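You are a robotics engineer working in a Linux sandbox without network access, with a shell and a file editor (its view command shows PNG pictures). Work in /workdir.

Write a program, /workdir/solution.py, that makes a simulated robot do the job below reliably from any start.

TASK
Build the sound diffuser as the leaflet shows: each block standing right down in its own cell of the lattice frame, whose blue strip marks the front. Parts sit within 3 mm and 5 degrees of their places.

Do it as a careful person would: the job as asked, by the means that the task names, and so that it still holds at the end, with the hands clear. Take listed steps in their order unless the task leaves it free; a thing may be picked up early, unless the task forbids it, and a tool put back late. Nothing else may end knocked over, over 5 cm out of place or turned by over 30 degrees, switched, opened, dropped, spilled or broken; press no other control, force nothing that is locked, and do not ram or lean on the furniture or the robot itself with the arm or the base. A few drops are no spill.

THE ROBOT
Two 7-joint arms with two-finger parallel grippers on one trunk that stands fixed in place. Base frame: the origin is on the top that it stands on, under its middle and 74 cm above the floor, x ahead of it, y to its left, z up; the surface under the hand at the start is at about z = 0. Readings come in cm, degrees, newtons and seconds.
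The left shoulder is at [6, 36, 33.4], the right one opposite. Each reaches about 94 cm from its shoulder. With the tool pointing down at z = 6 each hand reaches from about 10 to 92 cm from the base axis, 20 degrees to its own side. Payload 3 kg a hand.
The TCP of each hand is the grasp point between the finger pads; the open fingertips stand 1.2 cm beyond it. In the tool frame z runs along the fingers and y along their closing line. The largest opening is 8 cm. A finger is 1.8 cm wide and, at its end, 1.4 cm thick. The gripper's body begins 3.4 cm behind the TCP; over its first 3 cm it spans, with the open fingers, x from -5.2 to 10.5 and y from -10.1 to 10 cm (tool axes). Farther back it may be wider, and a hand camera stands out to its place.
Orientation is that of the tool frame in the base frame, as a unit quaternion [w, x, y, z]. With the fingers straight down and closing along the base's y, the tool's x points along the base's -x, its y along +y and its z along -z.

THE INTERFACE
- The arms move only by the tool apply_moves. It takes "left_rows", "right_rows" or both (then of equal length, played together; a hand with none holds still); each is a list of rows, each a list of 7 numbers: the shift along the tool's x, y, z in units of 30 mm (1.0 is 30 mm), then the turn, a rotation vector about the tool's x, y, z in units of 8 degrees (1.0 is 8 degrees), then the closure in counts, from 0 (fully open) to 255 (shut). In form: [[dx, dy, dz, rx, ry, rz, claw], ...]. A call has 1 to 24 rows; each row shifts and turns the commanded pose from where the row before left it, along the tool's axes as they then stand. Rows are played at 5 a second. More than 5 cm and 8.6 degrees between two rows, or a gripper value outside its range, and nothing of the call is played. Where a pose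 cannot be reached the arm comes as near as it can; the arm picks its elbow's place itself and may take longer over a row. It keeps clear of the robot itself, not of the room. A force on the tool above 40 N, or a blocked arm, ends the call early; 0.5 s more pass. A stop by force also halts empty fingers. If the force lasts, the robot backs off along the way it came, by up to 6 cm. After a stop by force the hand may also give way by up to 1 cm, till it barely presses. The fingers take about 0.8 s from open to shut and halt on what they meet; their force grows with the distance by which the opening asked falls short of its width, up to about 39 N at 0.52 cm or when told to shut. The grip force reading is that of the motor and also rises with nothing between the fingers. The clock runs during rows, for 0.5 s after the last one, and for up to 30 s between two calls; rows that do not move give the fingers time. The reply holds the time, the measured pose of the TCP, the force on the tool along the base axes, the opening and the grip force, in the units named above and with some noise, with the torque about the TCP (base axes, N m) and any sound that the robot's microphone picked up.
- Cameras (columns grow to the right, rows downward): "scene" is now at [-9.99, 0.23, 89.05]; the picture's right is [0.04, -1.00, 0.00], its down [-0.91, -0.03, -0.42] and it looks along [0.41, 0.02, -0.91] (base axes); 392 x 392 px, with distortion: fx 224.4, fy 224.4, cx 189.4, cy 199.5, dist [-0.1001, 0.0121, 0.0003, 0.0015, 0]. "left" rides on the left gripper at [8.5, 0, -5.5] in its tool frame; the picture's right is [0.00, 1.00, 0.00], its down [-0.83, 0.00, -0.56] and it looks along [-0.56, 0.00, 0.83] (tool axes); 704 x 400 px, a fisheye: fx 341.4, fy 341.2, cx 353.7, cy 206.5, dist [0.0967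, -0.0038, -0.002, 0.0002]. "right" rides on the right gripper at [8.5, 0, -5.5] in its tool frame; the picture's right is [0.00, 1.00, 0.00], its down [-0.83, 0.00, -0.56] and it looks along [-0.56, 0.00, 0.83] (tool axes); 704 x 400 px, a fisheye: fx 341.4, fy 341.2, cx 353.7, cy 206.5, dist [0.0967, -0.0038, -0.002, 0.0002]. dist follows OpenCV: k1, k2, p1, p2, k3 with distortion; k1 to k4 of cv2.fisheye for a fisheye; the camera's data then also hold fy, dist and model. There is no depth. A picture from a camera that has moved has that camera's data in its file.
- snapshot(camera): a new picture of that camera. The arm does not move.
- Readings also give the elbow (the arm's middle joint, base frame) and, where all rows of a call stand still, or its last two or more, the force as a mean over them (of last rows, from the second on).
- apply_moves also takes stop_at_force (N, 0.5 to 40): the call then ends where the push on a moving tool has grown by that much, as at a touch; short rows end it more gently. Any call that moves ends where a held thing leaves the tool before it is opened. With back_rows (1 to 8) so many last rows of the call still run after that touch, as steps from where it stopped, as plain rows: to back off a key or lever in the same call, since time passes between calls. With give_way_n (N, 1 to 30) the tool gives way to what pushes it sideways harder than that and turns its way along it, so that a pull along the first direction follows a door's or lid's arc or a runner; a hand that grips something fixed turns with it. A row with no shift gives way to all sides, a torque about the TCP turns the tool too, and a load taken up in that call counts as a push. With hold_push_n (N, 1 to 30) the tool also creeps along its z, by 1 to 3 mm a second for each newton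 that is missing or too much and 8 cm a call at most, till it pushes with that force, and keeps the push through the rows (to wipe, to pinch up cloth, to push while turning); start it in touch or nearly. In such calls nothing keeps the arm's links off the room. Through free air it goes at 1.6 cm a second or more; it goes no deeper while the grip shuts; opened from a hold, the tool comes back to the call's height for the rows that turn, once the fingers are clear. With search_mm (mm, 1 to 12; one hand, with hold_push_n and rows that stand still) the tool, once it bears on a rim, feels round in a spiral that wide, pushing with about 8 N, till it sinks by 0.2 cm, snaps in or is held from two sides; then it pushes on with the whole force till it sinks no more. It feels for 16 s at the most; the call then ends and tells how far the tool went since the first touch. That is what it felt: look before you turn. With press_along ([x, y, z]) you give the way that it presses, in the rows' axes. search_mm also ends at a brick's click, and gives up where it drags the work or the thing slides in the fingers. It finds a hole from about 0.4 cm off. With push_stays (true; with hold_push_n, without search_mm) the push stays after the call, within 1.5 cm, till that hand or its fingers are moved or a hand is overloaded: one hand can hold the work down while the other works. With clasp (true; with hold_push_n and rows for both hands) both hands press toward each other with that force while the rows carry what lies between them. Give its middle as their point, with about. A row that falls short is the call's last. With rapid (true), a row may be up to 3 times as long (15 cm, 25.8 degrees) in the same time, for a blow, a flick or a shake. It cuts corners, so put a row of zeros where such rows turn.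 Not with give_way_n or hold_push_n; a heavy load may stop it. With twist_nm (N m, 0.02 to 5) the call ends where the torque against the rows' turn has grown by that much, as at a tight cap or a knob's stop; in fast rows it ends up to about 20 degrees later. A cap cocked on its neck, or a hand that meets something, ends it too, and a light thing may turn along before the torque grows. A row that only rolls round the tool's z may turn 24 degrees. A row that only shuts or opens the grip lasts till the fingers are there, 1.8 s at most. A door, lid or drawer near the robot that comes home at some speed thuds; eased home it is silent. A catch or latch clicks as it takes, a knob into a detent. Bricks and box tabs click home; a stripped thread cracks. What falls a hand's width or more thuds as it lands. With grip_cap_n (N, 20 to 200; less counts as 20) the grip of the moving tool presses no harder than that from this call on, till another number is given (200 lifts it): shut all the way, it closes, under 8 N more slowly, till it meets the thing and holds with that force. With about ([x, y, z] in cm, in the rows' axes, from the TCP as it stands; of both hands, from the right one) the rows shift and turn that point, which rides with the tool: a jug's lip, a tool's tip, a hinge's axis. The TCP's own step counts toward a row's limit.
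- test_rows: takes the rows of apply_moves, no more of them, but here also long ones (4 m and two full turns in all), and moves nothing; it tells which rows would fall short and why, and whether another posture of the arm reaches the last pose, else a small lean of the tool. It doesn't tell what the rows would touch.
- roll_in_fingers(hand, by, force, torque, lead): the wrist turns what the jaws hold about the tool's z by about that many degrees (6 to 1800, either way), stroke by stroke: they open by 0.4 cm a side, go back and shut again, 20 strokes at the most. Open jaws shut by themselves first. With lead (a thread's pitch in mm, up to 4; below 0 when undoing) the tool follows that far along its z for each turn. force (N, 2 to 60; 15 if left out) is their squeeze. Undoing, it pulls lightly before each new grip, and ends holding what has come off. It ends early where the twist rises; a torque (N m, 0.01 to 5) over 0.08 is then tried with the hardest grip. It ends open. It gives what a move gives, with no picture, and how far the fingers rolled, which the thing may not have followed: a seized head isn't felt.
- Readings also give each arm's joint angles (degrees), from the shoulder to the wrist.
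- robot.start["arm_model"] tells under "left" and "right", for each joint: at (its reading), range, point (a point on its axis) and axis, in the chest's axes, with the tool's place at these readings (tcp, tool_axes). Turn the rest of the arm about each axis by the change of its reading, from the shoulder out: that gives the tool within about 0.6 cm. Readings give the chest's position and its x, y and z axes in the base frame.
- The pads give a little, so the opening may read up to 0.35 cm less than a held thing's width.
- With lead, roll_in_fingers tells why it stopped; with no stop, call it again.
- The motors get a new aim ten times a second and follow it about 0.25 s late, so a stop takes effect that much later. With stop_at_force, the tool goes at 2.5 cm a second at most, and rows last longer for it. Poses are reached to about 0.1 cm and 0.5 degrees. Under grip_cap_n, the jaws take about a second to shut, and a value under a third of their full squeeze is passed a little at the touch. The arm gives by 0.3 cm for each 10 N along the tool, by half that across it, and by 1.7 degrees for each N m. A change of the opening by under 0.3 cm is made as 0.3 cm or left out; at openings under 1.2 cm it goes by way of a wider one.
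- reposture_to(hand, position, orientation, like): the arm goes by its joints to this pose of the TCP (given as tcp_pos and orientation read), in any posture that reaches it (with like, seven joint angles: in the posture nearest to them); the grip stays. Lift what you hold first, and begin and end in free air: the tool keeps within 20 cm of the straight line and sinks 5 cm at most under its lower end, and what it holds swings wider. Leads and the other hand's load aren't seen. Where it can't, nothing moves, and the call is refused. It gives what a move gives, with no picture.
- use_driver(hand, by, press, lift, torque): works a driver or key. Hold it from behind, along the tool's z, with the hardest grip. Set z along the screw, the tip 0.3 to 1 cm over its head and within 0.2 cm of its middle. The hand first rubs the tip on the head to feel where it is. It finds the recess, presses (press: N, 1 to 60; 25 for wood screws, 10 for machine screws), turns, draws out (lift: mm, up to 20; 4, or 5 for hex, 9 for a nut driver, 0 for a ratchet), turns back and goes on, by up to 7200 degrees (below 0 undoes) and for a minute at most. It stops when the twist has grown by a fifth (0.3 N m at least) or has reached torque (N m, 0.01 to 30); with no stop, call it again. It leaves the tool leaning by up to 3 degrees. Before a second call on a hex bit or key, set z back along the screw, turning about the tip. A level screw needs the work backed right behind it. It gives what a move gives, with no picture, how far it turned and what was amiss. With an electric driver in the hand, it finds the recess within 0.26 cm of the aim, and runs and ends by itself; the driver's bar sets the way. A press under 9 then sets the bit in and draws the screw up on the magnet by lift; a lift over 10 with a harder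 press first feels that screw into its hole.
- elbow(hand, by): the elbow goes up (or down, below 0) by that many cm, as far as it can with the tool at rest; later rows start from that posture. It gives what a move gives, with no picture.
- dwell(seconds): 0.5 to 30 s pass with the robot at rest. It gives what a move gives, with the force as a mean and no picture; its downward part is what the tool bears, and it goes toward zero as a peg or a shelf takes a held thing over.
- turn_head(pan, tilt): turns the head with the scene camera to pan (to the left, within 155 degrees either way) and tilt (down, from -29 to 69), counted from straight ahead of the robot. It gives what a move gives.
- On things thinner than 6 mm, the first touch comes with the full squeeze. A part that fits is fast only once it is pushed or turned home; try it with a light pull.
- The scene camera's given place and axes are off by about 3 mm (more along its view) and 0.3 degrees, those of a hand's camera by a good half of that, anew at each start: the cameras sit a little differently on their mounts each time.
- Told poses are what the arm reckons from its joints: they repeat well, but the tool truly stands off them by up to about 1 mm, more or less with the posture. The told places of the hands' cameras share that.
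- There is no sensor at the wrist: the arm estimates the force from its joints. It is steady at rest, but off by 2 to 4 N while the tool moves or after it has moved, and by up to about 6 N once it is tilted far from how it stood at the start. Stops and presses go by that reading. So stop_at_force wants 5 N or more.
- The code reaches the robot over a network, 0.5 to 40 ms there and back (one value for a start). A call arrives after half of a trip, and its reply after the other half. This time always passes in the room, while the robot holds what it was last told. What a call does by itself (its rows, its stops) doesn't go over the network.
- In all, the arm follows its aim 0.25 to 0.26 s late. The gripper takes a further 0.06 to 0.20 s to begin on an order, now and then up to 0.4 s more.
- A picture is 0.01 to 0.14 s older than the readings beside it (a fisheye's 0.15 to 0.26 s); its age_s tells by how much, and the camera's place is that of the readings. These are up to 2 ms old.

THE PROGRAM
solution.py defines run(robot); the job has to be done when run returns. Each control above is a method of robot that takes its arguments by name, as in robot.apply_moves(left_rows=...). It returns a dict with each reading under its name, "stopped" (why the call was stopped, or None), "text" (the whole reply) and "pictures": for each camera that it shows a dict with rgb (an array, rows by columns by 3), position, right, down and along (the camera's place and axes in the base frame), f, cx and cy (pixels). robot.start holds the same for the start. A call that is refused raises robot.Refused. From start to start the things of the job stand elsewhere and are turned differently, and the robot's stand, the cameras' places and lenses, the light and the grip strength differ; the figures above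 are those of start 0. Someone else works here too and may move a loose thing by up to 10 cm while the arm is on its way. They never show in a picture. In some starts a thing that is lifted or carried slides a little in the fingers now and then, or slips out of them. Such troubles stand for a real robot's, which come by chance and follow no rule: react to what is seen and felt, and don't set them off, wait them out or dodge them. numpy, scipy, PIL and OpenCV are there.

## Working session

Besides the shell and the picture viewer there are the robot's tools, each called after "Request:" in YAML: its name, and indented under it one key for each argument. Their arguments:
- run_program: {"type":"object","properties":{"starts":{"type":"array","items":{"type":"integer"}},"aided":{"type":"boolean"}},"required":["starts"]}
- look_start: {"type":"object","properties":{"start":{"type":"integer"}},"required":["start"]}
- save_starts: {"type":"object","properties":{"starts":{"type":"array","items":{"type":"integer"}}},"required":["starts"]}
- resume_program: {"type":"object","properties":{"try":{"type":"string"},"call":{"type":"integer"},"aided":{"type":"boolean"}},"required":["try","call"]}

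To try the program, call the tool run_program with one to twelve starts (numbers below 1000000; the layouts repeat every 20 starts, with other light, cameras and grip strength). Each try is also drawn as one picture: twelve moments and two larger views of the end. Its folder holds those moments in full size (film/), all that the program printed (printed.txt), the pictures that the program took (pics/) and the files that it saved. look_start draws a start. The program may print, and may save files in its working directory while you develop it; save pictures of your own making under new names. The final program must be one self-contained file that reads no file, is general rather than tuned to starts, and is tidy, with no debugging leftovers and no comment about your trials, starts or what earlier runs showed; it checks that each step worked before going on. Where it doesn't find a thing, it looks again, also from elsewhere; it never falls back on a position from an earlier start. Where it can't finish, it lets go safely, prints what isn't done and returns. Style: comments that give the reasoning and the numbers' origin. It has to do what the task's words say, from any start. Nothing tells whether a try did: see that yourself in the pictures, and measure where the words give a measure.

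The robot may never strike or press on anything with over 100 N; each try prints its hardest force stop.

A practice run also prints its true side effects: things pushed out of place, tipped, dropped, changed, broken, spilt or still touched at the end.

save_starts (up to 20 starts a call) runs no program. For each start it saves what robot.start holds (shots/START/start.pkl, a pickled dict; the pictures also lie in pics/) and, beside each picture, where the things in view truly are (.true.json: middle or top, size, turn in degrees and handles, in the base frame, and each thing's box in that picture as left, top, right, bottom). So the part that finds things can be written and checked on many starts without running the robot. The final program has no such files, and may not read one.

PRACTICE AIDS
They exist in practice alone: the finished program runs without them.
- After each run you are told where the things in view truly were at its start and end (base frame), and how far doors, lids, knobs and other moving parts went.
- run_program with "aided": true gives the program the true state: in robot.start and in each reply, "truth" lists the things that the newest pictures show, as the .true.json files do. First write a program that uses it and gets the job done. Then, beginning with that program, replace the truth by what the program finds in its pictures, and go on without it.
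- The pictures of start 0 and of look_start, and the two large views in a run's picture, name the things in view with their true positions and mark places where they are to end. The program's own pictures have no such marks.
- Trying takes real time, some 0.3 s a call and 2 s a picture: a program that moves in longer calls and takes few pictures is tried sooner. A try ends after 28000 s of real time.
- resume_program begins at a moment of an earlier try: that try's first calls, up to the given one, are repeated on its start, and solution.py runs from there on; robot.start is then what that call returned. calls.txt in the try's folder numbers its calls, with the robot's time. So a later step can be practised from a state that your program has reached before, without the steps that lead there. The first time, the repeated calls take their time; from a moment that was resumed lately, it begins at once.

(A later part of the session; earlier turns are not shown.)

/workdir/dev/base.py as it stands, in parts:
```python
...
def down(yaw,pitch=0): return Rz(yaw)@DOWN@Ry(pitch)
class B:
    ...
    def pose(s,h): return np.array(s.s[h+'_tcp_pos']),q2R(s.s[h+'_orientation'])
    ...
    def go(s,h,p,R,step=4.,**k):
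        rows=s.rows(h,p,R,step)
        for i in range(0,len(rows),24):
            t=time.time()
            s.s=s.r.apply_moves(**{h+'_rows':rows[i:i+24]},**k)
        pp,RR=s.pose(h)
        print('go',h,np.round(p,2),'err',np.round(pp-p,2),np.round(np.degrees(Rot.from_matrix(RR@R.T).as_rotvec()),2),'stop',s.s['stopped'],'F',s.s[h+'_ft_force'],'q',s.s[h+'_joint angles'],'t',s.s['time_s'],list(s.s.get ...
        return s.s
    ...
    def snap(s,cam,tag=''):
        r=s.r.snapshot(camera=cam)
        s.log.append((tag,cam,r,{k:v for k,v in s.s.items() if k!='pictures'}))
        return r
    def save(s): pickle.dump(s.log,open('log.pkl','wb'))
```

View /workdir/pics/m1.png

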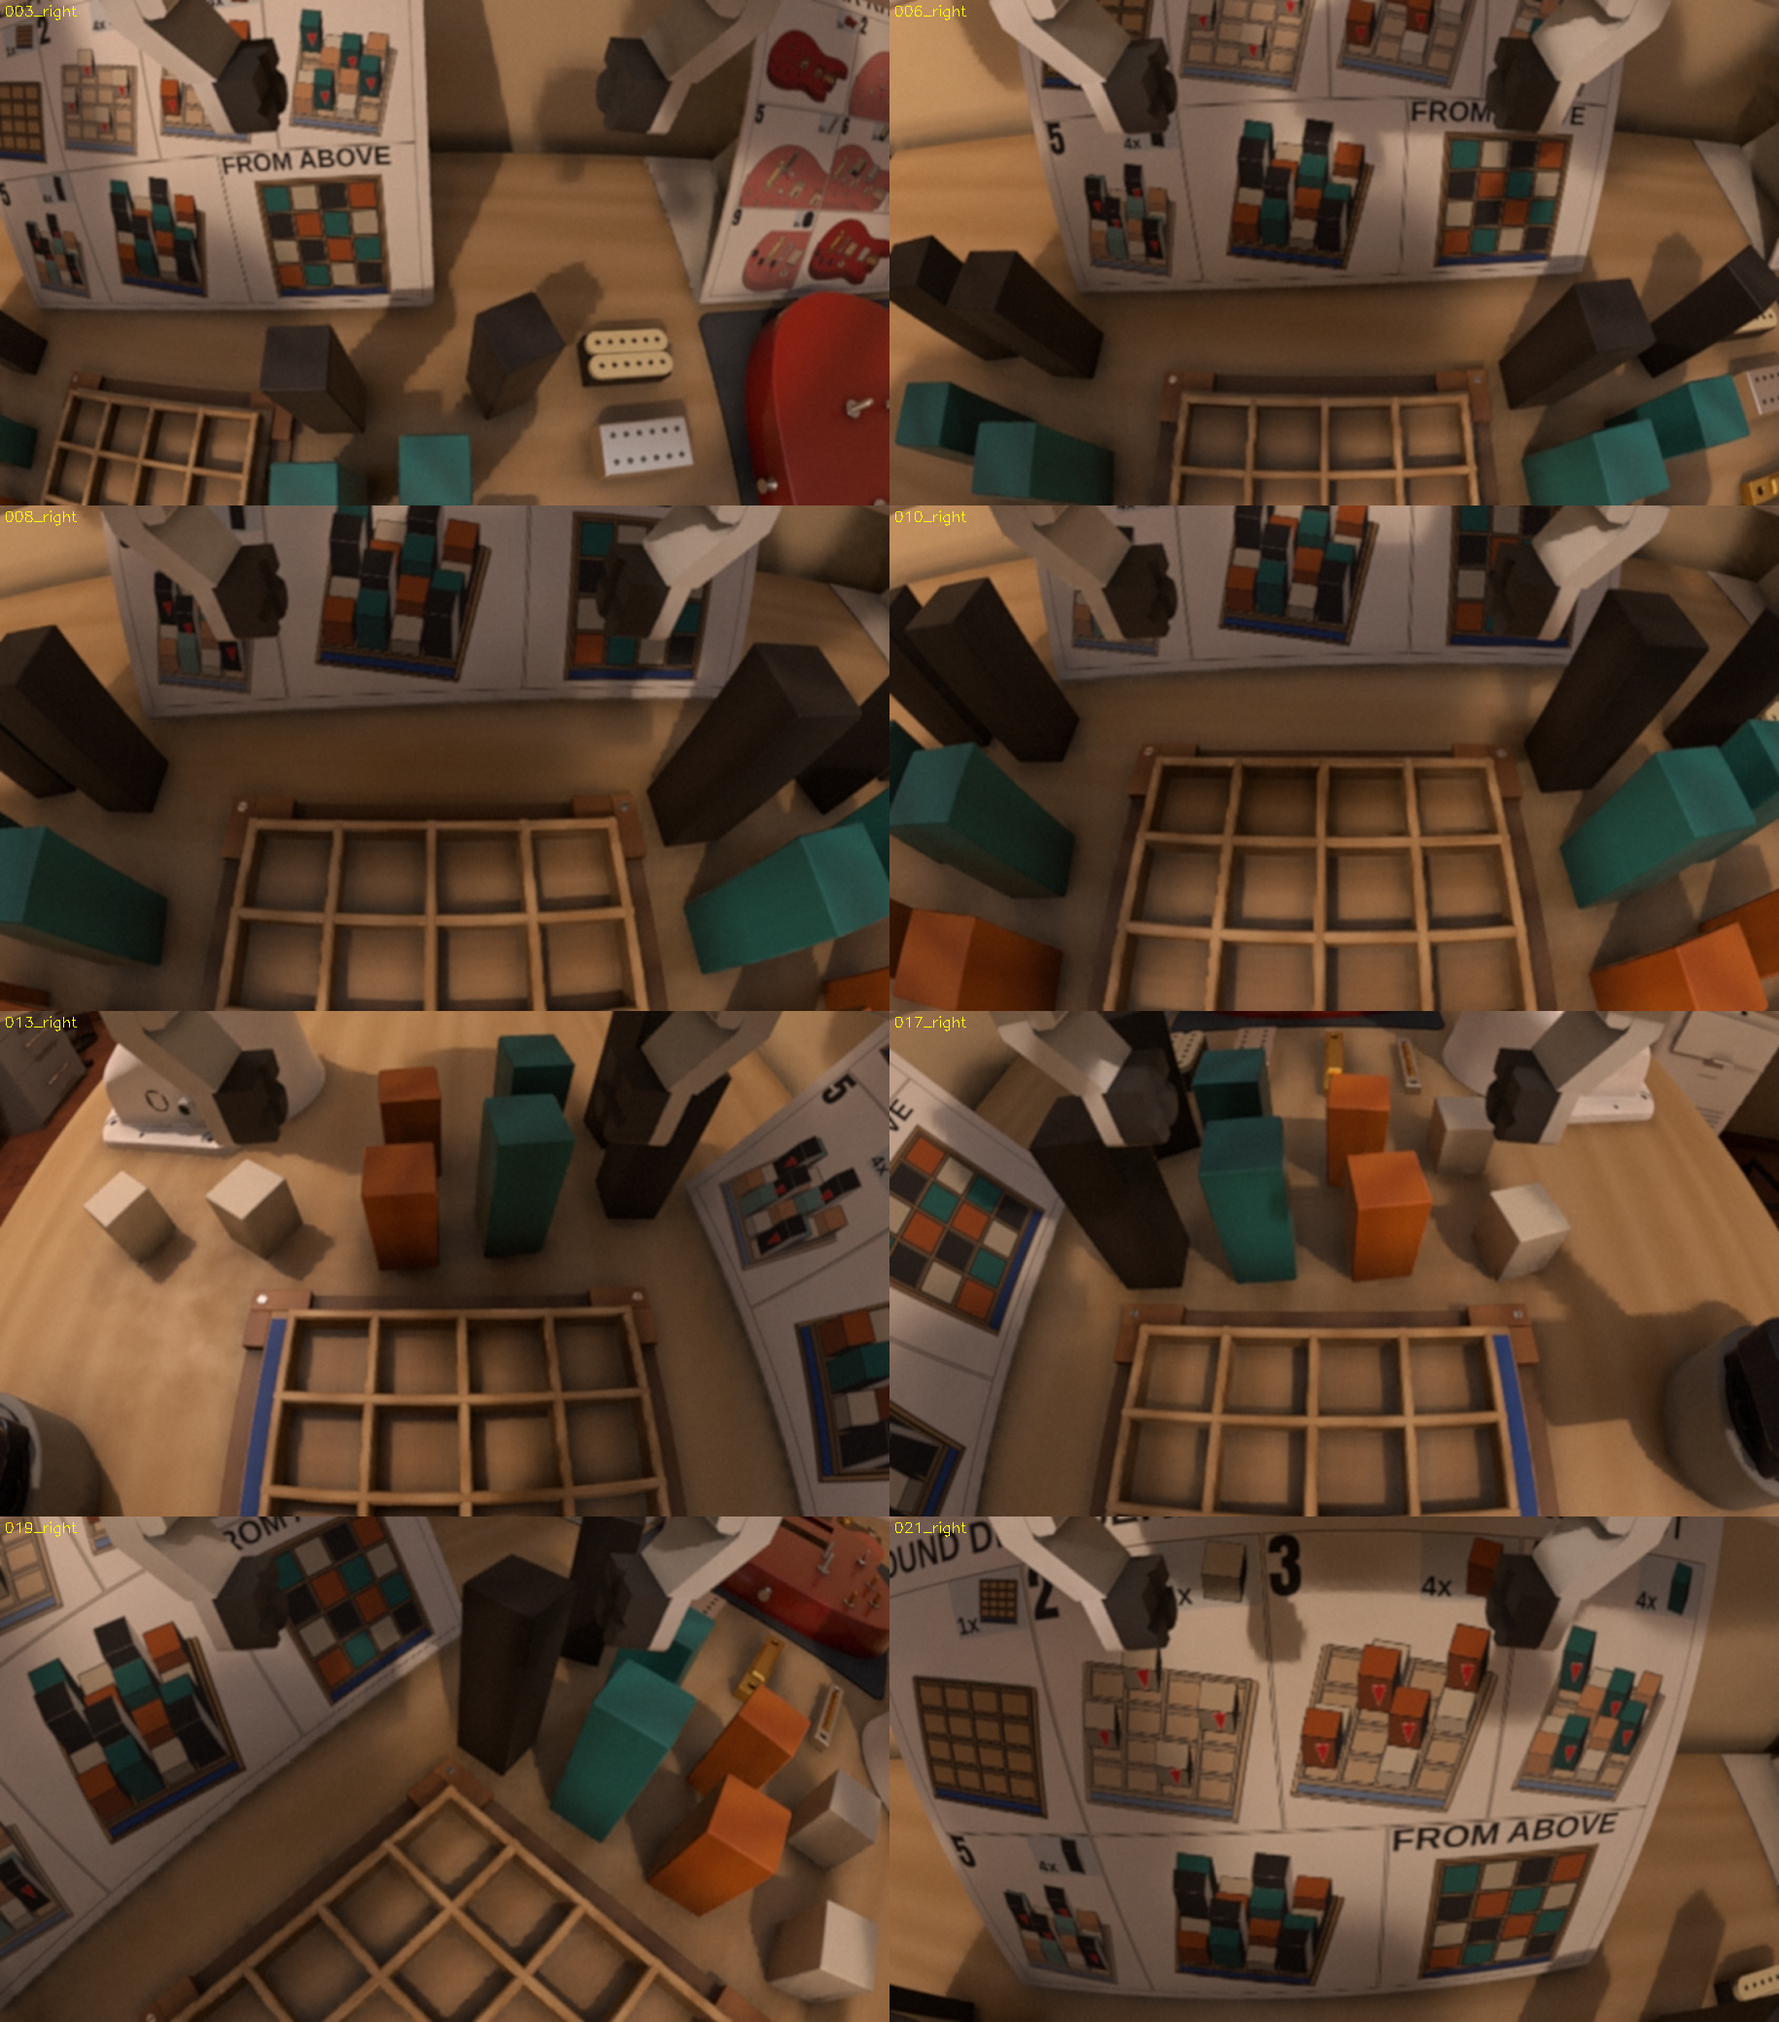

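View /workdir/pics/m2.png

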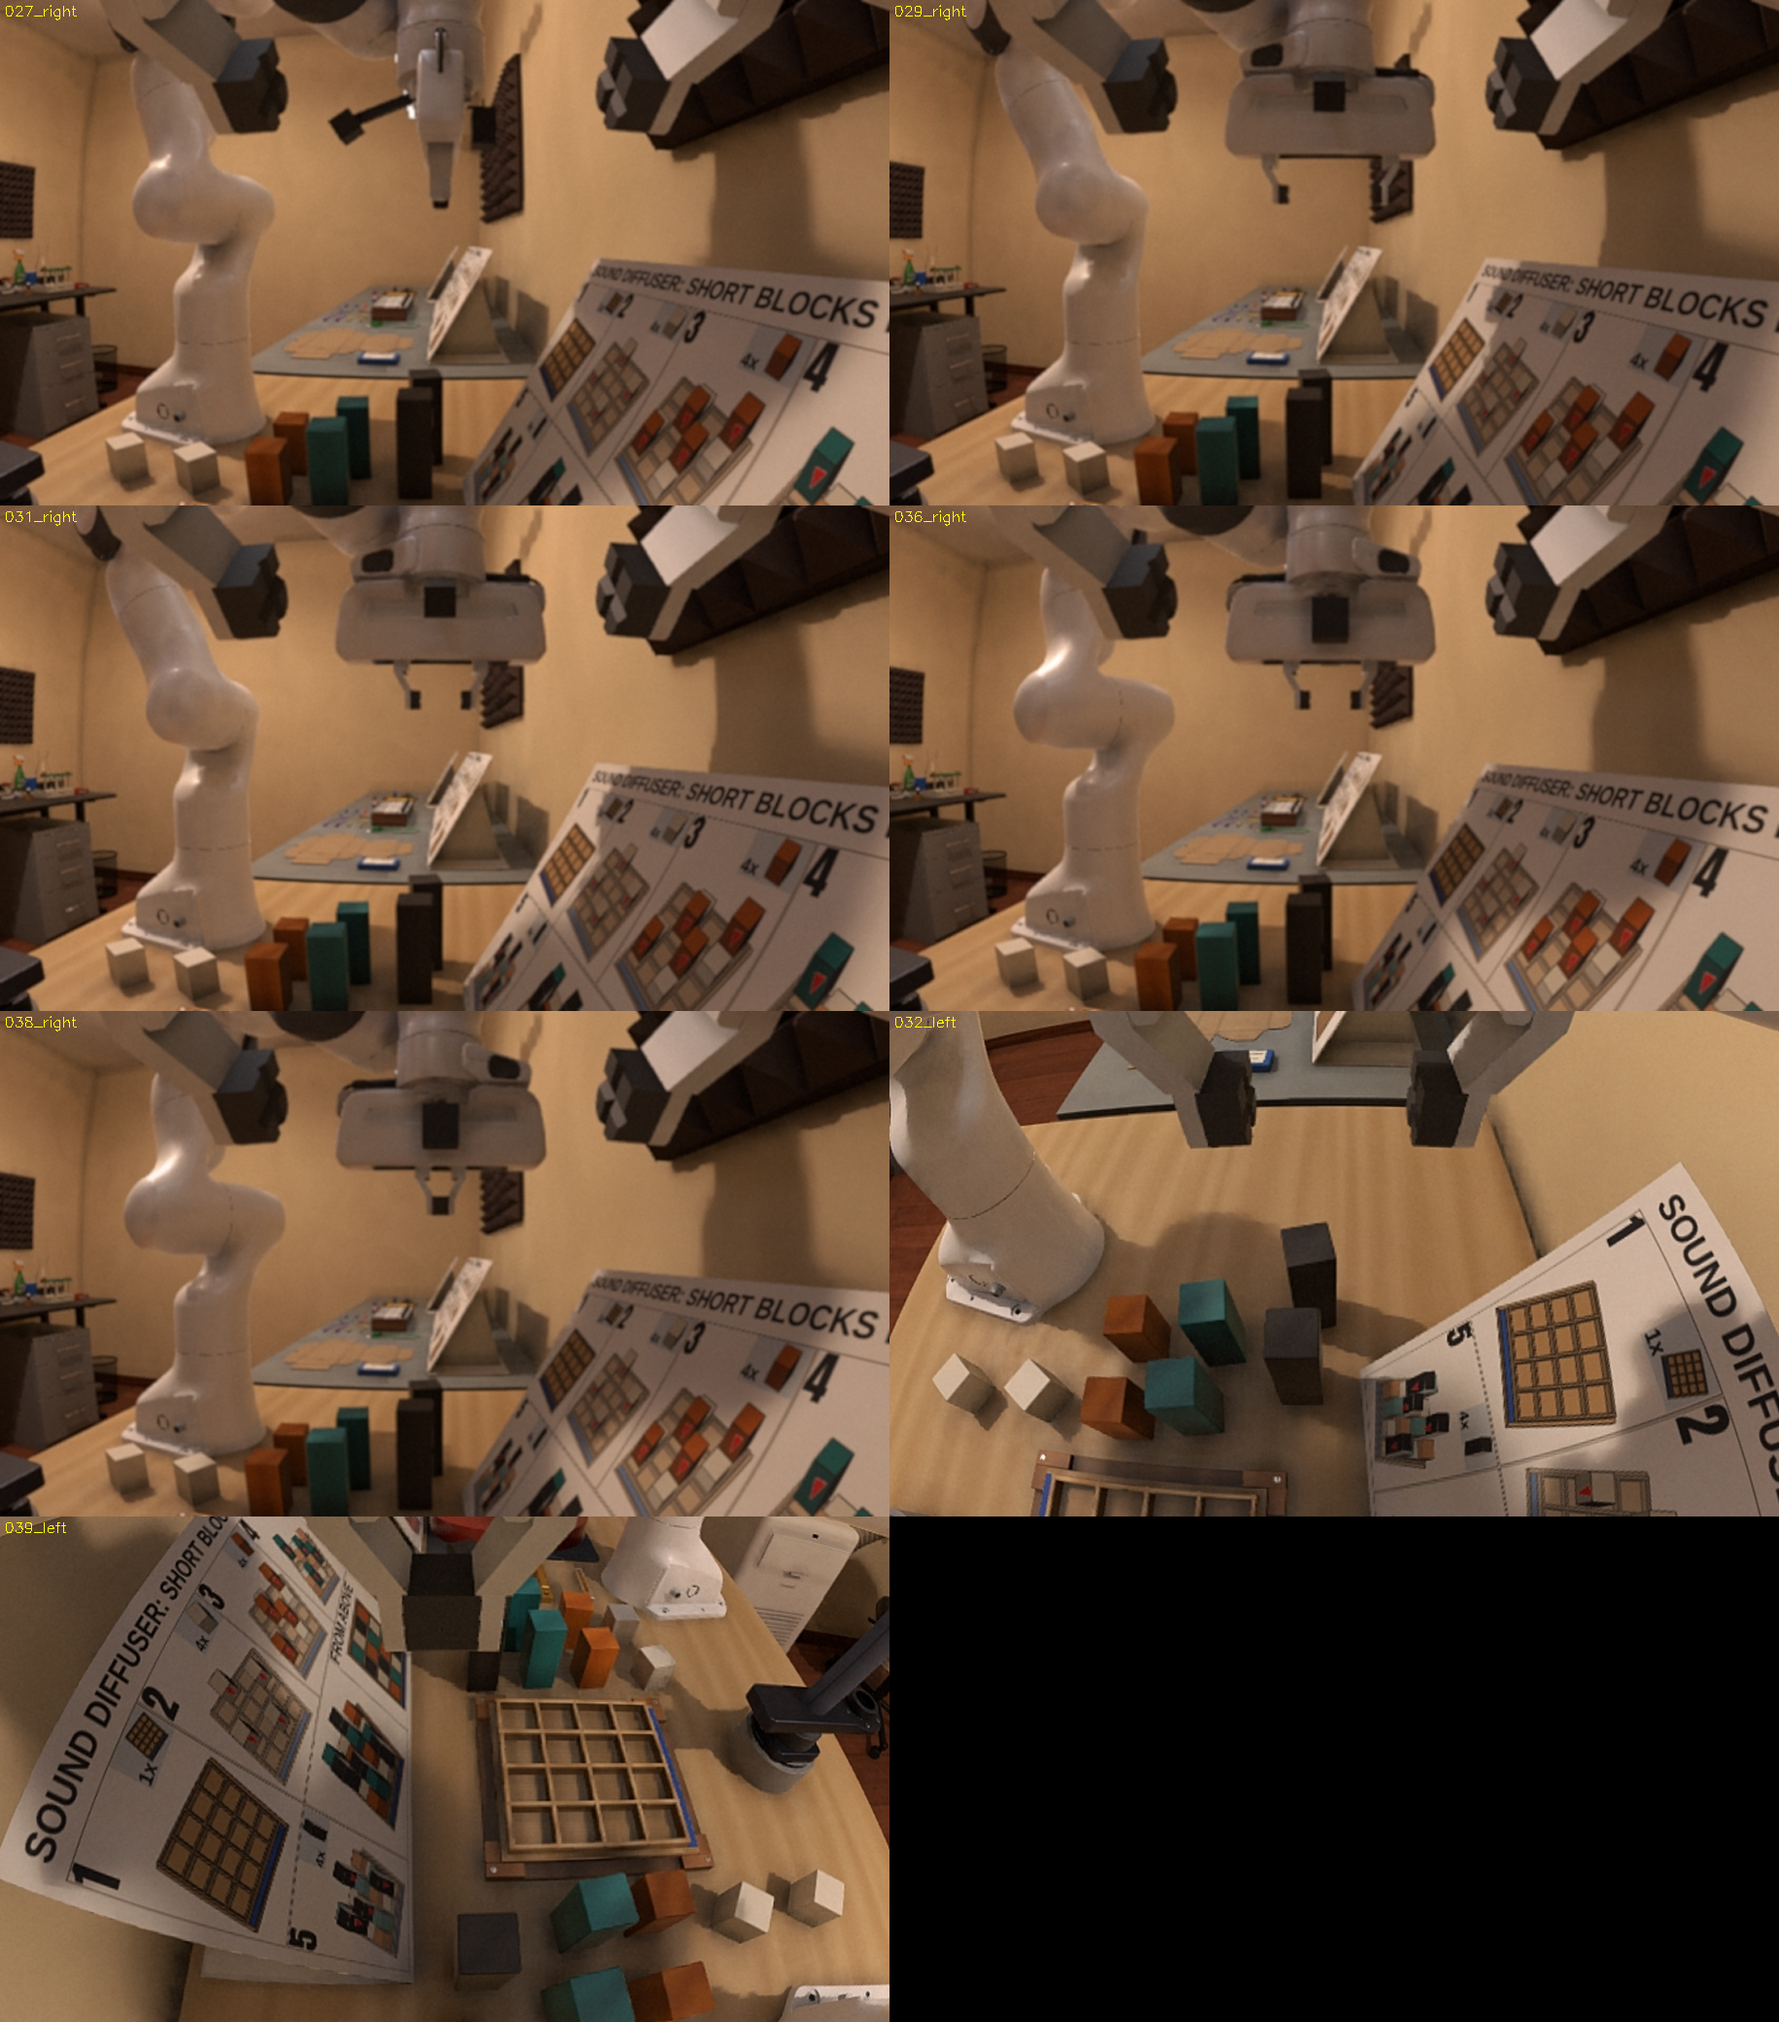

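```bash
cd /workdir; cat > dev/cam.py <<'EOF'
import numpy as np, cv2, pickle, json
class Cam:
    def __init__(s,d):
        s.p=np.array(d['position'],float); s.R=np.array([d['right'],d['down'],d['along']],float).T
        u,_,v=np.linalg.svd(s.R); s.R=u@v
        s.f=np.array([d['f'],d['fy']]); s.c=np.array([d['cx'],d['cy']]); s.k=np.array(d['dist']); s.fish=d['model']=='fisheye'; s.rgb=d.get('rgb')
    def proj(s,P):
        q=(np.asarray(P,float)-s.p)@s.R
        if s.fish:
            r=np.hypot(q[...,0],q[...,1])+1e-12; t=np.arctan2(r,q[...,2]); t2=t*t;k=s.k
            td=t*(1+t2*(k[0]+t2*(k[1]+t2*(k[2]+t2*k[3]))))
            return q[...,:2]*(td/r)[...,None]*s.f+s.c
        x=q[...,0]/q[...,2];y=q[...,1]/q[...,2];r2=x*x+y*y;k1,k2,p1,p2,k3=s.k
        a=1+r2*(k1+r2*(k2+r2*k3))
        return np.stack([x*a+2*p1*x*y+p2*(r2+2*x*x),y*a+p1*(r2+2*y*y)+2*p2*x*y],-1)*s.f+s.c
    def ray(s,uv):
        uv=np.array(uv,float).reshape(-1,1,2);K=np.array([[s.f[0],0,s.c[0]],[0,s.f[1],s.c[1]],[0,0,1]])
        n=(cv2.fisheye.undistortPoints(uv,K,s.k) if s.fish else cv2.undistortPoints(uv,K,s.k)).reshape(-1,2)
        d=np.c_[n,np.ones(len(n))]@s.R.T
        return d/np.linalg.norm(d,axis=1)[:,None]
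    def onz(s,uv,z):
        d=s.ray(uv); return s.p+d*((z-s.p[2])/d[:,2])[:,None]
    def ortho(s,x0,x1,y0,y1,z,res):
        X,Y=np.meshgrid(np.arange(x1,x0,-res),np.arange(y1,y0,-res),indexing='ij')
        uv=s.proj(np.stack([X,Y,0*X+z],-1)).astype(np.float32)
        return cv2.remap(s.rgb,uv[...,0],uv[...,1],cv2.INTER_CUBIC)
def load(f):
    d=json.load(open(f[:-4]+'.json')); d['rgb']=cv2.imread(f)[:,:,::-1].copy(); return d
def tri(cams,uvs):
    A=np.zeros((3,3));b=np.zeros(3)
    for c,uv in zip(cams,uvs):
        d=c.ray(uv)[0];M=np.eye(3)-np.outer(d,d);A+=M;b+=M@c.p
    P=np.linalg.solve(A,b); return P.round(2),[np.round(c.proj(P)-uv,1).tolist() for c,uv in zip(cams,uvs)]
EOF
cat > dev/t1.py <<'EOF'
import sys; sys.path.insert(0,'dev')
from cam import *
P='runs/003_start0/pics/'
C={n:Cam(load(P+n+'.png')) for n in ['003_right','006_right','008_right','010_right','013_right','017_right','019_right','021_right','027_right','029_right','031_right','036_right','032_left','039_left','040_scene']}
# montage coordinates -> picture
def m(n,x,y):
    x=x*1830/1798%915; y=y*2080/2044%520
    return C[n],np.array([703-x/1.3,399-y/1.3])
def T(name,*a):
    cs=[m(*i) for i in a]; print(name,tri([c[0] for c in cs],[c[1] for c in cs]))
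T('lattice back left',('010_right',1173,771),('013_right',634,1325),('039_left',516,1870))
T('lattice back right',('010_right',1504,773),('017_right',1157,1345),('019_right',456,1810),('039_left',502,1720))
T('lattice front left',('013_right',296,1329),('039_left',693,1866))
T('screw back left',('010_right',1161,760),('013_right',644,1310),('039_left',499,1890))
T('screw back right',('010_right',1518,762),('017_right',1148,1328),('019_right',456,1791))
T('leaflet top left',('027_right',603,262),('032_left',1698,1176),('039_left',2,1895))
T('leaflet bottom left',('006_right',1090,294),('008_right',147,723),('032_left',1375,1381),('013_right',696,1197))
T('leaflet bottom right',('006_right',1600,273),('003_right',438,307),('017_right',1072,1213))
sc=C['040_scene']; s0=Cam(load('shots/0/pics/000_scene.png'))
for nm,uv in [('clamp fl',(556/3,743/3)),('clamp fr',(597/3,743/3))]:
    print(nm,tri([s0,C['039_left']],[np.array(uv),m('039_left',*( (755,1724) if nm=='clamp fl' else (759,1706)))[1]]))
print('base',C['039_left'].onz([m('039_left',*p)[1] for p in [(790,1812),(748,1785),(826,1790)]],0).round(1))
import cv2
ims=[C[n].ortho(10,40,-12,18,2.6,0.06)[:,:,::-1] for n in ['010_right','013_right','017_right','039_left']]
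cv2.imwrite('pics/o.png',np.vstack([np.hstack(ims[:2]),np.hstack(ims[2:])]))
EOF
python3 dev/t1.py
```

```text
lattice back left (array([33.87, 11.49,  2.36]), [[1.9, 1.1], [3.3, -0.8], [1.5, 1.0]])
lattice back right (array([33.78, -6.34,  2.43]), [[2.2, 1.2], [-1.8, 0.9], [-0.6, -2.0], [0.8, 1.0]])
lattice front left (array([15.91, 11.67,  1.79]), [[0.1, 0.0], [0.1, -0.0]])
screw back left (array([35.32, 12.98,  1.24]), [[1.6, 0.8], [2.3, -0.9], [1.2, 0.8]])
screw back right (array([35.57, -8.17,  0.64]), [[1.6, -0.2], [-0.3, 0.9], [-0.4, 0.6]])
leaflet top left (array([57.47, 23.23, 26.16]), [[1.1, -1.2], [1.3, -1.5], [6.3, 3.0]])
leaflet bottom left (array([42.55, 22.83,  0.65]), [[0.1, 1.5], [-0.4, 0.6], [0.0, -0.7], [2.3, 0.4]])
leaflet bottom right (array([ 44.82, -19.01,  -0.35]), [[6.6, -0.6], [1.4, 4.6], [-7.1, 6.8]])
clamp fl (array([8.07, 1.32, 9.85]), [[2.9, -2.0], [-7.0, -6.9]])
clamp fr (array([ 7.28, -2.31, 10.19]), [[-0.5, 0.4], [1.2, 1.2]])
base [[-1.1  5.   0. ]
 [ 3.7  1.1  0. ]
 [-9.1  1.9 -0. ]]
```

```bash
cd /workdir; cat dev/base.py > solution.py; cat >> solution.py <<'EOF'
CAM=np.array([8.5,0,-5.5])
def look(b,h,c,yaw,pitch,tag):
    R=down(yaw,pitch); b.go(h,np.array(c)-R@CAM,R); b.snap(h,tag)
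def run(robot):
    b=B(robot)
    t=robot.start['truth']; t=t['things'] if isinstance(t,dict) else t
    o=np.array([a['centre'] for a in t if a['name'][0] in 'ot'])
    fx=np.median(o[:4,0])+2.5; fy=(o[o[:,1]>0,1].min()+o[o[:,1]<0,1].max())/2
    for h,s in (('left',1),('right',-1)):
        p,R=b.pose(h); b.go(h,[p[0]-3,p[1],38],R); b.go(h,[38,40*s,38],down(0))
    for h,s in (('left',1),('right',-1)):
        look(b,h,[30,26*s,43],-90*s,25,'side')
        look(b,h,[30,8*s,43],-90*s,25,'mid')
        look(b,h,[fx,fy+12*s,23],-90*s,0,'lat')
        look(b,h,[fx-11,fy,23],0,0,'lat')
        if h=='right': look(b,h,[fx+6,fy-12,30],0,0,'leaf')
        b.go(h,[38,40*s,38],down(0))
    b.snap('scene','scene')
    b.save()
EOF
```

```text
(no output)
```

Request:
run_program:
  starts: [20,21,22,23,24,25,26,27,28,29]
  aided: true

```text
start 20: the program ran to its end; ended at 32 s after 25 calls; force stops 0; side effects: none; picture: runs/004_start20/film.png
truly, at the start (base frame, cm): white block middle [2.2, 18.7, 2.3], turned -121.0 degrees; white block middle [12.1, 18.9, 2.3], turned -122.0 degrees; white block middle [12.6, -13.0, 2.3], turned -74.0 degrees; white block middle [14.8, -21.9, 2.3], turned -87.0 degrees; orange block middle [22.0, 25.2, 3.5], turned -84.0 degrees; orange block middle [21.8, 17.6, 3.5], turned -87.0 degrees; orange block middle [21.3, -12.9, 3.5], turned -83.0 degrees; orange block middle [22.5, -20.4, 3.5], turned -94.0 degrees; teal block middle [29.7, 25.2, 4.8], turned -82.0 degrees; teal block middle [28.3, 18.5, 4.8], turned -83.0 degrees; teal block middle [28.3, -12.6, 4.8], turned -85.0 degrees; teal block middle [30.0, -19.5, 4.8], turned -89.0 degrees; black block middle [38.1, 28.9, 6.0], turned -78.0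 degrees; black block middle [37.2, 21.5, 6.0], turned -89.0 degrees; black block middle [35.3, -12.1, 6.0], turned -87.0 degrees; black block middle [36.9, -24.1, 6.0], turned -67.0 degrees
truly, at the end (base frame, cm): white block middle [2.2, 18.7, 2.3], turned -121.0 degrees; white block middle [12.1, 18.9, 2.3], turned -122.0 degrees; white block middle [12.6, -13.0, 2.3], turned -74.0 degrees; white block middle [14.8, -21.9, 2.3], turned -87.0 degrees; orange block middle [22.0, 25.2, 3.5], turned -84.0 degrees; orange block middle [21.8, 17.6, 3.5], turned -87.0 degrees; orange block middle [21.3, -12.9, 3.5], turned -83.0 degrees; orange block middle [22.5, -20.4, 3.5], turned -94.0 degrees; teal block middle [29.7, 25.2, 4.8], turned -82.0 degrees; teal block middle [28.3, 18.5, 4.8], turned -83.0 degrees; teal block middle [28.3, -12.6, 4.8], turned -85.0 degrees; teal block middle [30.0, -19.5, 4.8], turned -89.0 degrees; black block middle [38.1, 28.9, 6.0], turned -78.0 degrees; black block middle [37.2, 21.5, 6.0], turned -89.0 degrees; black block middle [35.3, -12.1, 6.0], turned -87.0 degrees; black block middle [36.9, -24.1, 6.0], turned -67.0 degrees
go left [50.94 23.27 38.  ] err [-0.01 -0.04 -0.02] [ 0.   -0.11  0.  ] stop None F [1.5, 1.6, -2.2] q [10.5, -15.9, 5.0, 128.8, 1.5, 67.0, 14.7] t 1.3 []
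go left [38 40 38] err [ 0.02  0.02 -0.01] [-0.23 -0.11  0.  ] stop None F [1.6, -3.1, -2.2] q [2.0, -43.7, -7.6, 150.3, -5.3, 73.1, -2.0] t 3.1 []
go right [ 41.67 -18.89  38.  ] err [-0.02  0.03  0.05] [ 0.   -0.11 -0.  ] stop None F [2.0, 0.6, 0.4] q [16.2, -29.2, 8.3, 140.3, 4.4, 68.6, 21.8] t 4.4 []
go right [ 38 -40  38] err [-0.01 -0.04  0.02] [0.11 0.   0.11] stop None F [0.5, 0.6, 0.5] q [4.8, -44.1, -9.9, 150.2, -7.0, 73.5, -0.4] t 6.3 []
go left [30.   20.62 34.42] err [-0.06 -0.03  0.08] [-0.09  0.13 -0.22] stop None F [1.4, 0.0, -1.7] q [34.3, -38.6, 9.2, 151.2, -13.0, 83.8, -46.3] t 9.2 []
go left [30.    2.62 34.42] err [ 0.11 -0.02 -0.07] [ 0.24 -0.27  0.11] stop None F [2.6, -1.9, -1.6] q [37.2, -11.4, 21.6, 126.9, -9.1, 85.3, -29.6] t 10.9 []
go left [24.4  6.  17.5] err [-0.02 -0.02  0.11] [-0.    0.32  0.16] stop None F [-0.1, -0.2, -1.3] q [43.1, -17.7, 17.4, 163.9, 9.9, 33.5, -38.4] t 12.4 []
go left [21.9  2.5 17.5] err [-0.05  0.02 -0.03] [-0.34 -0.23  0.23] stop None F [0.3, -0.4, -1.5] q [30.6, -16.7, 37.6, 160.7, 18.2, 33.7, 51.9] t 15.4 []
go left [38 40 38] err [ 0.22 -0.15  0.06] [-0.23  0.34 -0.46] stop None F [0.7, -1.0, -1.2] q [6.1, -43.5, -10.7, 149.7, -7.4, 73.7, -0.1] t 18.3 []
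go right [ 30.   -20.62  34.42] err [-0.06  0.01 -0.01] [0.01 0.18 0.04] stop None F [1.3, -0.7, 0.1] q [37.7, -38.2, 6.2, 151.2, -14.5, 84.3, -44.4] t 21.2 []
go right [30.   -2.62 34.42] err [ 0.02 -0.04 -0.03] [-0.24  0.08 -0.02] stop None F [2.4, -0.2, -0.5] q [41.1, -11.2, 17.9, 126.9, -9.5, 85.6, -29.4] t 22.9 []
go right [24.4 -1.  17.5] err [0.08 0.06 0.05] [ 0.08 -0.24  0.08] stop None F [1.1, 0.8, -1.4] q [45.3, -9.9, 17.9, 156.4, 5.3, 33.0, -31.6] t 24.5 []
go right [21.9  2.5 17.5] err [-0.03  0.05 -0.01] [ 0.11  0.23 -0.34] stop None F [1.4, -0.9, -1.9] q [37.4, -7.0, 31.0, 152.6, 7.1, 33.6, 62.6] t 27.4 []
go right [38.9 -9.5 24.5] err [ 0.09 -0.05  0.06] [0.11 0.11 0.34] stop None F [1.9, 0.7, -0.3] q [25.5, -14.7, 13.3, 148.4, 4.7, 46.0, 34.9] t 29.2 []
go right [ 38 -40  38] err [-0.24  0.09  0.  ] [ 0.   -0.34  0.  ] stop None F [0.6, 0.9, -0.3] q [10.4, -45.6, -14.3, 150.6, -10.6, 73.9, 3.2] t 31.7 []

start 21: the program ran to its end; ended at 32 s after 25 calls; force stops 0; side effects: none; picture: runs/004_start21/film.png
truly, at the start (base frame, cm): white block middle [25.1, 24.3, 2.3], turned -86.0 degrees; white block middle [18.3, 13.4, 2.3], turned -110.0 degrees; white block middle [20.9, -18.7, 2.3], turned -80.0 degrees; white block middle [21.6, -27.1, 2.3], turned -73.0 degrees; orange block middle [31.3, 21.4, 3.5], turned -87.0 degrees; orange block middle [32.8, 13.5, 3.5], turned -83.0 degrees; orange block middle [34.4, -18.5, 3.5], turned -86.0 degrees; orange block middle [32.8, -25.0, 3.5], turned -93.0 degrees; teal block middle [39.3, 23.5, 4.8], turned -72.0 degrees; teal block middle [39.4, 14.2, 4.8], turned -73.0 degrees; teal block middle [40.3, -18.8, 4.8], turned -94.0 degrees; teal block middle [38.3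, -25.2, 4.8], turned -88.0 degrees; black block middle [46.4, 23.4, 6.0], turned -69.0 degrees; black block middle [46.1, 15.6, 6.0], turned -108.0 degrees; black block middle [46.7, -19.0, 6.0], turned -93.0 degrees; black block middle [42.8, -31.1, 6.0], turned -75.0 degrees
truly, at the end (base frame, cm): white block middle [25.1, 24.3, 2.3], turned -86.0 degrees; white block middle [18.3, 13.4, 2.3], turned -110.0 degrees; white block middle [20.9, -18.7, 2.3], turned -80.0 degrees; white block middle [21.6, -27.1, 2.3], turned -73.0 degrees; orange block middle [31.3, 21.4, 3.5], turned -87.0 degrees; orange block middle [32.8, 13.5, 3.5], turned -83.0 degrees; orange block middle [34.4, -18.5, 3.5], turned -86.0 degrees; orange block middle [32.8, -25.0, 3.5], turned -93.0 degrees; teal block middle [39.3, 23.5, 4.8], turned -72.0 degrees; teal block middle [39.4, 14.2, 4.8], turned -73.0 degrees; teal block middle [40.3, -18.8, 4.8], turned -94.0 degrees; teal block middle [38.3, -25.2, 4.8], turned -88.0 degrees; black block middle [46.4, 23.4, 6.0], turned -69.0 degrees; black block middle [46.1, 15.6, 6.0], turned -108.0 degrees; black block middle [46.7, -19.0, 6.0], turned -93.0 degrees; black block middle [42.8, -31.1, 6.0], turned -75.0 degrees
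go left [58.16 26.92 38.  ] err [-0.08  0.   -0.06] [ 0.   -0.11  0.  ] stop None F [0.4, 1.4, -0.1] q [6.4, -5.2, 3.4, 117.5, 0.3, 67.5, 9.6] t 1.1 []
go left [38 40 38] err [ 0.02 -0.02  0.09] [-0.11 -0.23  0.  ] stop None F [1.9, -0.6, -2.0] q [-0.3, -43.7, -5.6, 150.3, -3.9, 73.1, -3.3] t 2.9 []
go right [ 45.8  -22.39  38.  ] err [-0.03 -0.02  0.02] [ 0.   -0.11 -0.  ] stop None F [2.0, -0.1, -0.7] q [9.0, -24.6, 8.7, 136.5, 3.9, 67.8, 15.4] t 3.8 []
go right [ 38 -40  38] err [-0.01 -0.04  0.02] [0.11 0.   0.11] stop None F [1.9, 0.4, -0.7] q [0.4, -43.6, -6.3, 150.3, -4.4, 73.2, -3.0] t 5.5 []
go left [30.   20.62 34.42] err [0.   0.07 0.03] [ 0.15 -0.02  0.08] stop None F [2.1, 1.0, -0.6] q [32.0, -38.7, 11.1, 151.2, -12.2, 83.6, -47.1] t 8.4 []
go left [30.    2.62 34.42] err [0.06 0.07 0.08] [-0.25  0.1  -0.06] stop None F [1.6, 0.8, 0.0] q [34.8, -12.1, 23.7, 127.1, -8.3, 85.1, -30.7] t 10.7 []
go left [35.3  1.  17.5] err [-0.07 -0.08 -0.1 ] [ 0.08  0.08 -0.16] stop None F [-0.7, -0.3, 0.5] q [31.8, 0.1, 18.3, 145.2, 0.1, 34.9, -40.0] t 13.0 []
go left [32.8 -2.5 17.5] err [-0.01 -0.1   0.04] [ 0.23 -0.23 -0.11] stop None F [-0.7, -0.1, 0.1] q [34.8, 1.8, 20.4, 142.8, -1.5, 35.5, 56.4] t 16.1 []
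go left [38 40 38] err [-0.2   0.18 -0.22] [-0.11  0.    0.23] stop None F [-0.5, -1.9, -1.8] q [12.6, -45.7, -16.5, 150.6, -12.1, 74.2, 4.3] t 19.2 []
go right [ 30.   -20.62  34.42] err [-0.06  0.   -0.04] [-0.22  0.29  0.18] stop None F [0.6, -3.3, -0.3] q [32.8, -38.5, 10.6, 151.2, -12.4, 83.8, -47.0] t 22.2 []
go right [30.   -2.62 34.42] err [0.11 0.01 0.06] [ 0.09 -0.29 -0.18] stop None F [-0.2, -4.0, -0.5] q [35.5, -11.8, 23.2, 126.9, -8.7, 85.1, -30.0] t 23.7 []
go right [35.3 -6.  17.5] err [-0.01 -0.01  0.05] [-0.08  0.24  0.08] stop None F [0.4, -0.2, 0.6] q [32.3, -5.9, 13.7, 152.0, 2.8, 34.0, -46.5] t 25.3 []
go right [32.8 -2.5 17.5] err [-0.01  0.01 -0.01] [ 0.23 -0.23 -0.57] stop None F [1.7, -1.5, -1.0] q [28.7, -4.7, 23.1, 150.6, 3.2, 33.5, 49.7] t 28.2 []
go right [ 49.8 -14.5  24.5] err [ 0.12 -0.03  0.01] [0.23 0.23 0.11] stop None F [-0.4, 0.3, -1.0] q [16.8, -3.3, 9.2, 136.3, 1.1, 47.1, 25.1] t 30.0 []
go right [ 38 -40  38] err [0.03 0.07 0.12] [-0.11 -0.34  0.34] stop None F [1.0, 0.1, -0.3] q [4.9, -44.2, -9.7, 150.3, -7.1, 73.3, -0.5] t 32.1 []

start 22: the program ran to its end; ended at 31 s after 25 calls; force stops 0; side effects: none; picture: runs/004_start22/film.png
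truly, at the start (base frame, cm): white block middle [20.4, 21.7, 2.3], turned -80.0 degrees; white block middle [16.0, 9.1, 2.3], turned -76.0 degrees; white block middle [18.1, -11.1, 2.3], turned -83.0 degrees; white block middle [19.2, -23.9, 2.3], turned -103.0 degrees; orange block middle [31.9, 21.4, 3.5], turned -98.0 degrees; orange block middle [30.9, 15.5, 3.5], turned -76.0 degrees; orange block middle [31.8, -18.6, 3.5], turned -101.0 degrees; orange block middle [32.0, -26.5, 3.5], turned -67.0 degrees; teal block middle [38.1, 21.9, 4.8], turned -84.0 degrees; teal block middle [39.2, 14.8, 4.8], turned -80.0 degrees; teal block middle [38.7, -18.0, 4.8], turned -88.0 degrees; teal block middle [39.3, -29.3, 4.8], turned -88.0 degrees; black block middle [44.9, 25.8, 6.0], turned -97.0 degrees; black block middle [46.3, 17.4, 6.0], turned -98.0 degrees; black block middle [48.4, -17.1, 6.0], turned -90.0 degrees; black block middle [45.8, -23.0, 6.0], turned -160.0 degrees
truly, at the end (base frame, cm): white block middle [20.4, 21.7, 2.3], turned -80.0 degrees; white block middle [16.0, 9.1, 2.3], turned -76.0 degrees; white block middle [18.1, -11.1, 2.3], turned -83.0 degrees; white block middle [19.2, -23.9, 2.3], turned -103.0 degrees; orange block middle [31.9, 21.4, 3.5], turned -98.0 degrees; orange block middle [30.9, 15.5, 3.5], turned -76.0 degrees; orange block middle [31.8, -18.6, 3.5], turned -101.0 degrees; orange block middle [32.0, -26.5, 3.5], turned -67.0 degrees; teal block middle [38.1, 21.9, 4.8], turned -84.0 degrees; teal block middle [39.2, 14.8, 4.8], turned -80.0 degrees; teal block middle [38.7, -18.0, 4.8], turned -88.0 degrees; teal block middle [39.3, -29.3, 4.8], turned -88.0 degrees; black block middle [44.9, 25.8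, 6.0], turned -97.0 degrees; black block middle [46.3, 17.4, 6.0], turned -98.0 degrees; black block middle [48.4, -17.1, 6.0], turned -90.0 degrees; black block middle [45.8, -23.0, 6.0], turned -160.0 degrees
go left [48.03 18.65 38.  ] err [ 0.01 -0.06  0.01] [-0.   -0.11 -0.  ] stop None F [1.6, 1.5, -0.7] q [16.9, -18.0, 5.1, 130.8, 1.6, 67.1, 21.0] t 1.2 []
go left [38 40 38] err [-0.06  0.04  0.03] [-0.11  0.   -0.11] stop None F [1.5, 0.1, 0.4] q [5.6, -44.2, -10.6, 150.2, -7.6, 73.6, 0.0] t 3.0 []
go right [ 46.69 -25.    38.  ] err [ 0.   -0.06  0.07] [ 0.   -0.23 -0.11] stop None F [2.4, 1.1, -1.6] q [6.4, -24.4, 7.7, 136.4, 3.5, 67.7, 12.2] t 4.0 []
go right [ 38 -40  38] err [-0.04  0.03 -0.06] [0.   0.23 0.  ] stop None F [3.0, 0.9, -0.8] q [-0.9, -43.4, -5.1, 150.3, -3.7, 73.3, -3.6] t 5.6 []
go left [30.   20.62 34.42] err [-0.01 -0.05 -0.05] [ 0.07 -0.13  0.22] stop None F [0.4, 0.2, -0.1] q [38.4, -37.9, 5.6, 151.0, -14.8, 84.3, -43.7] t 8.5 []
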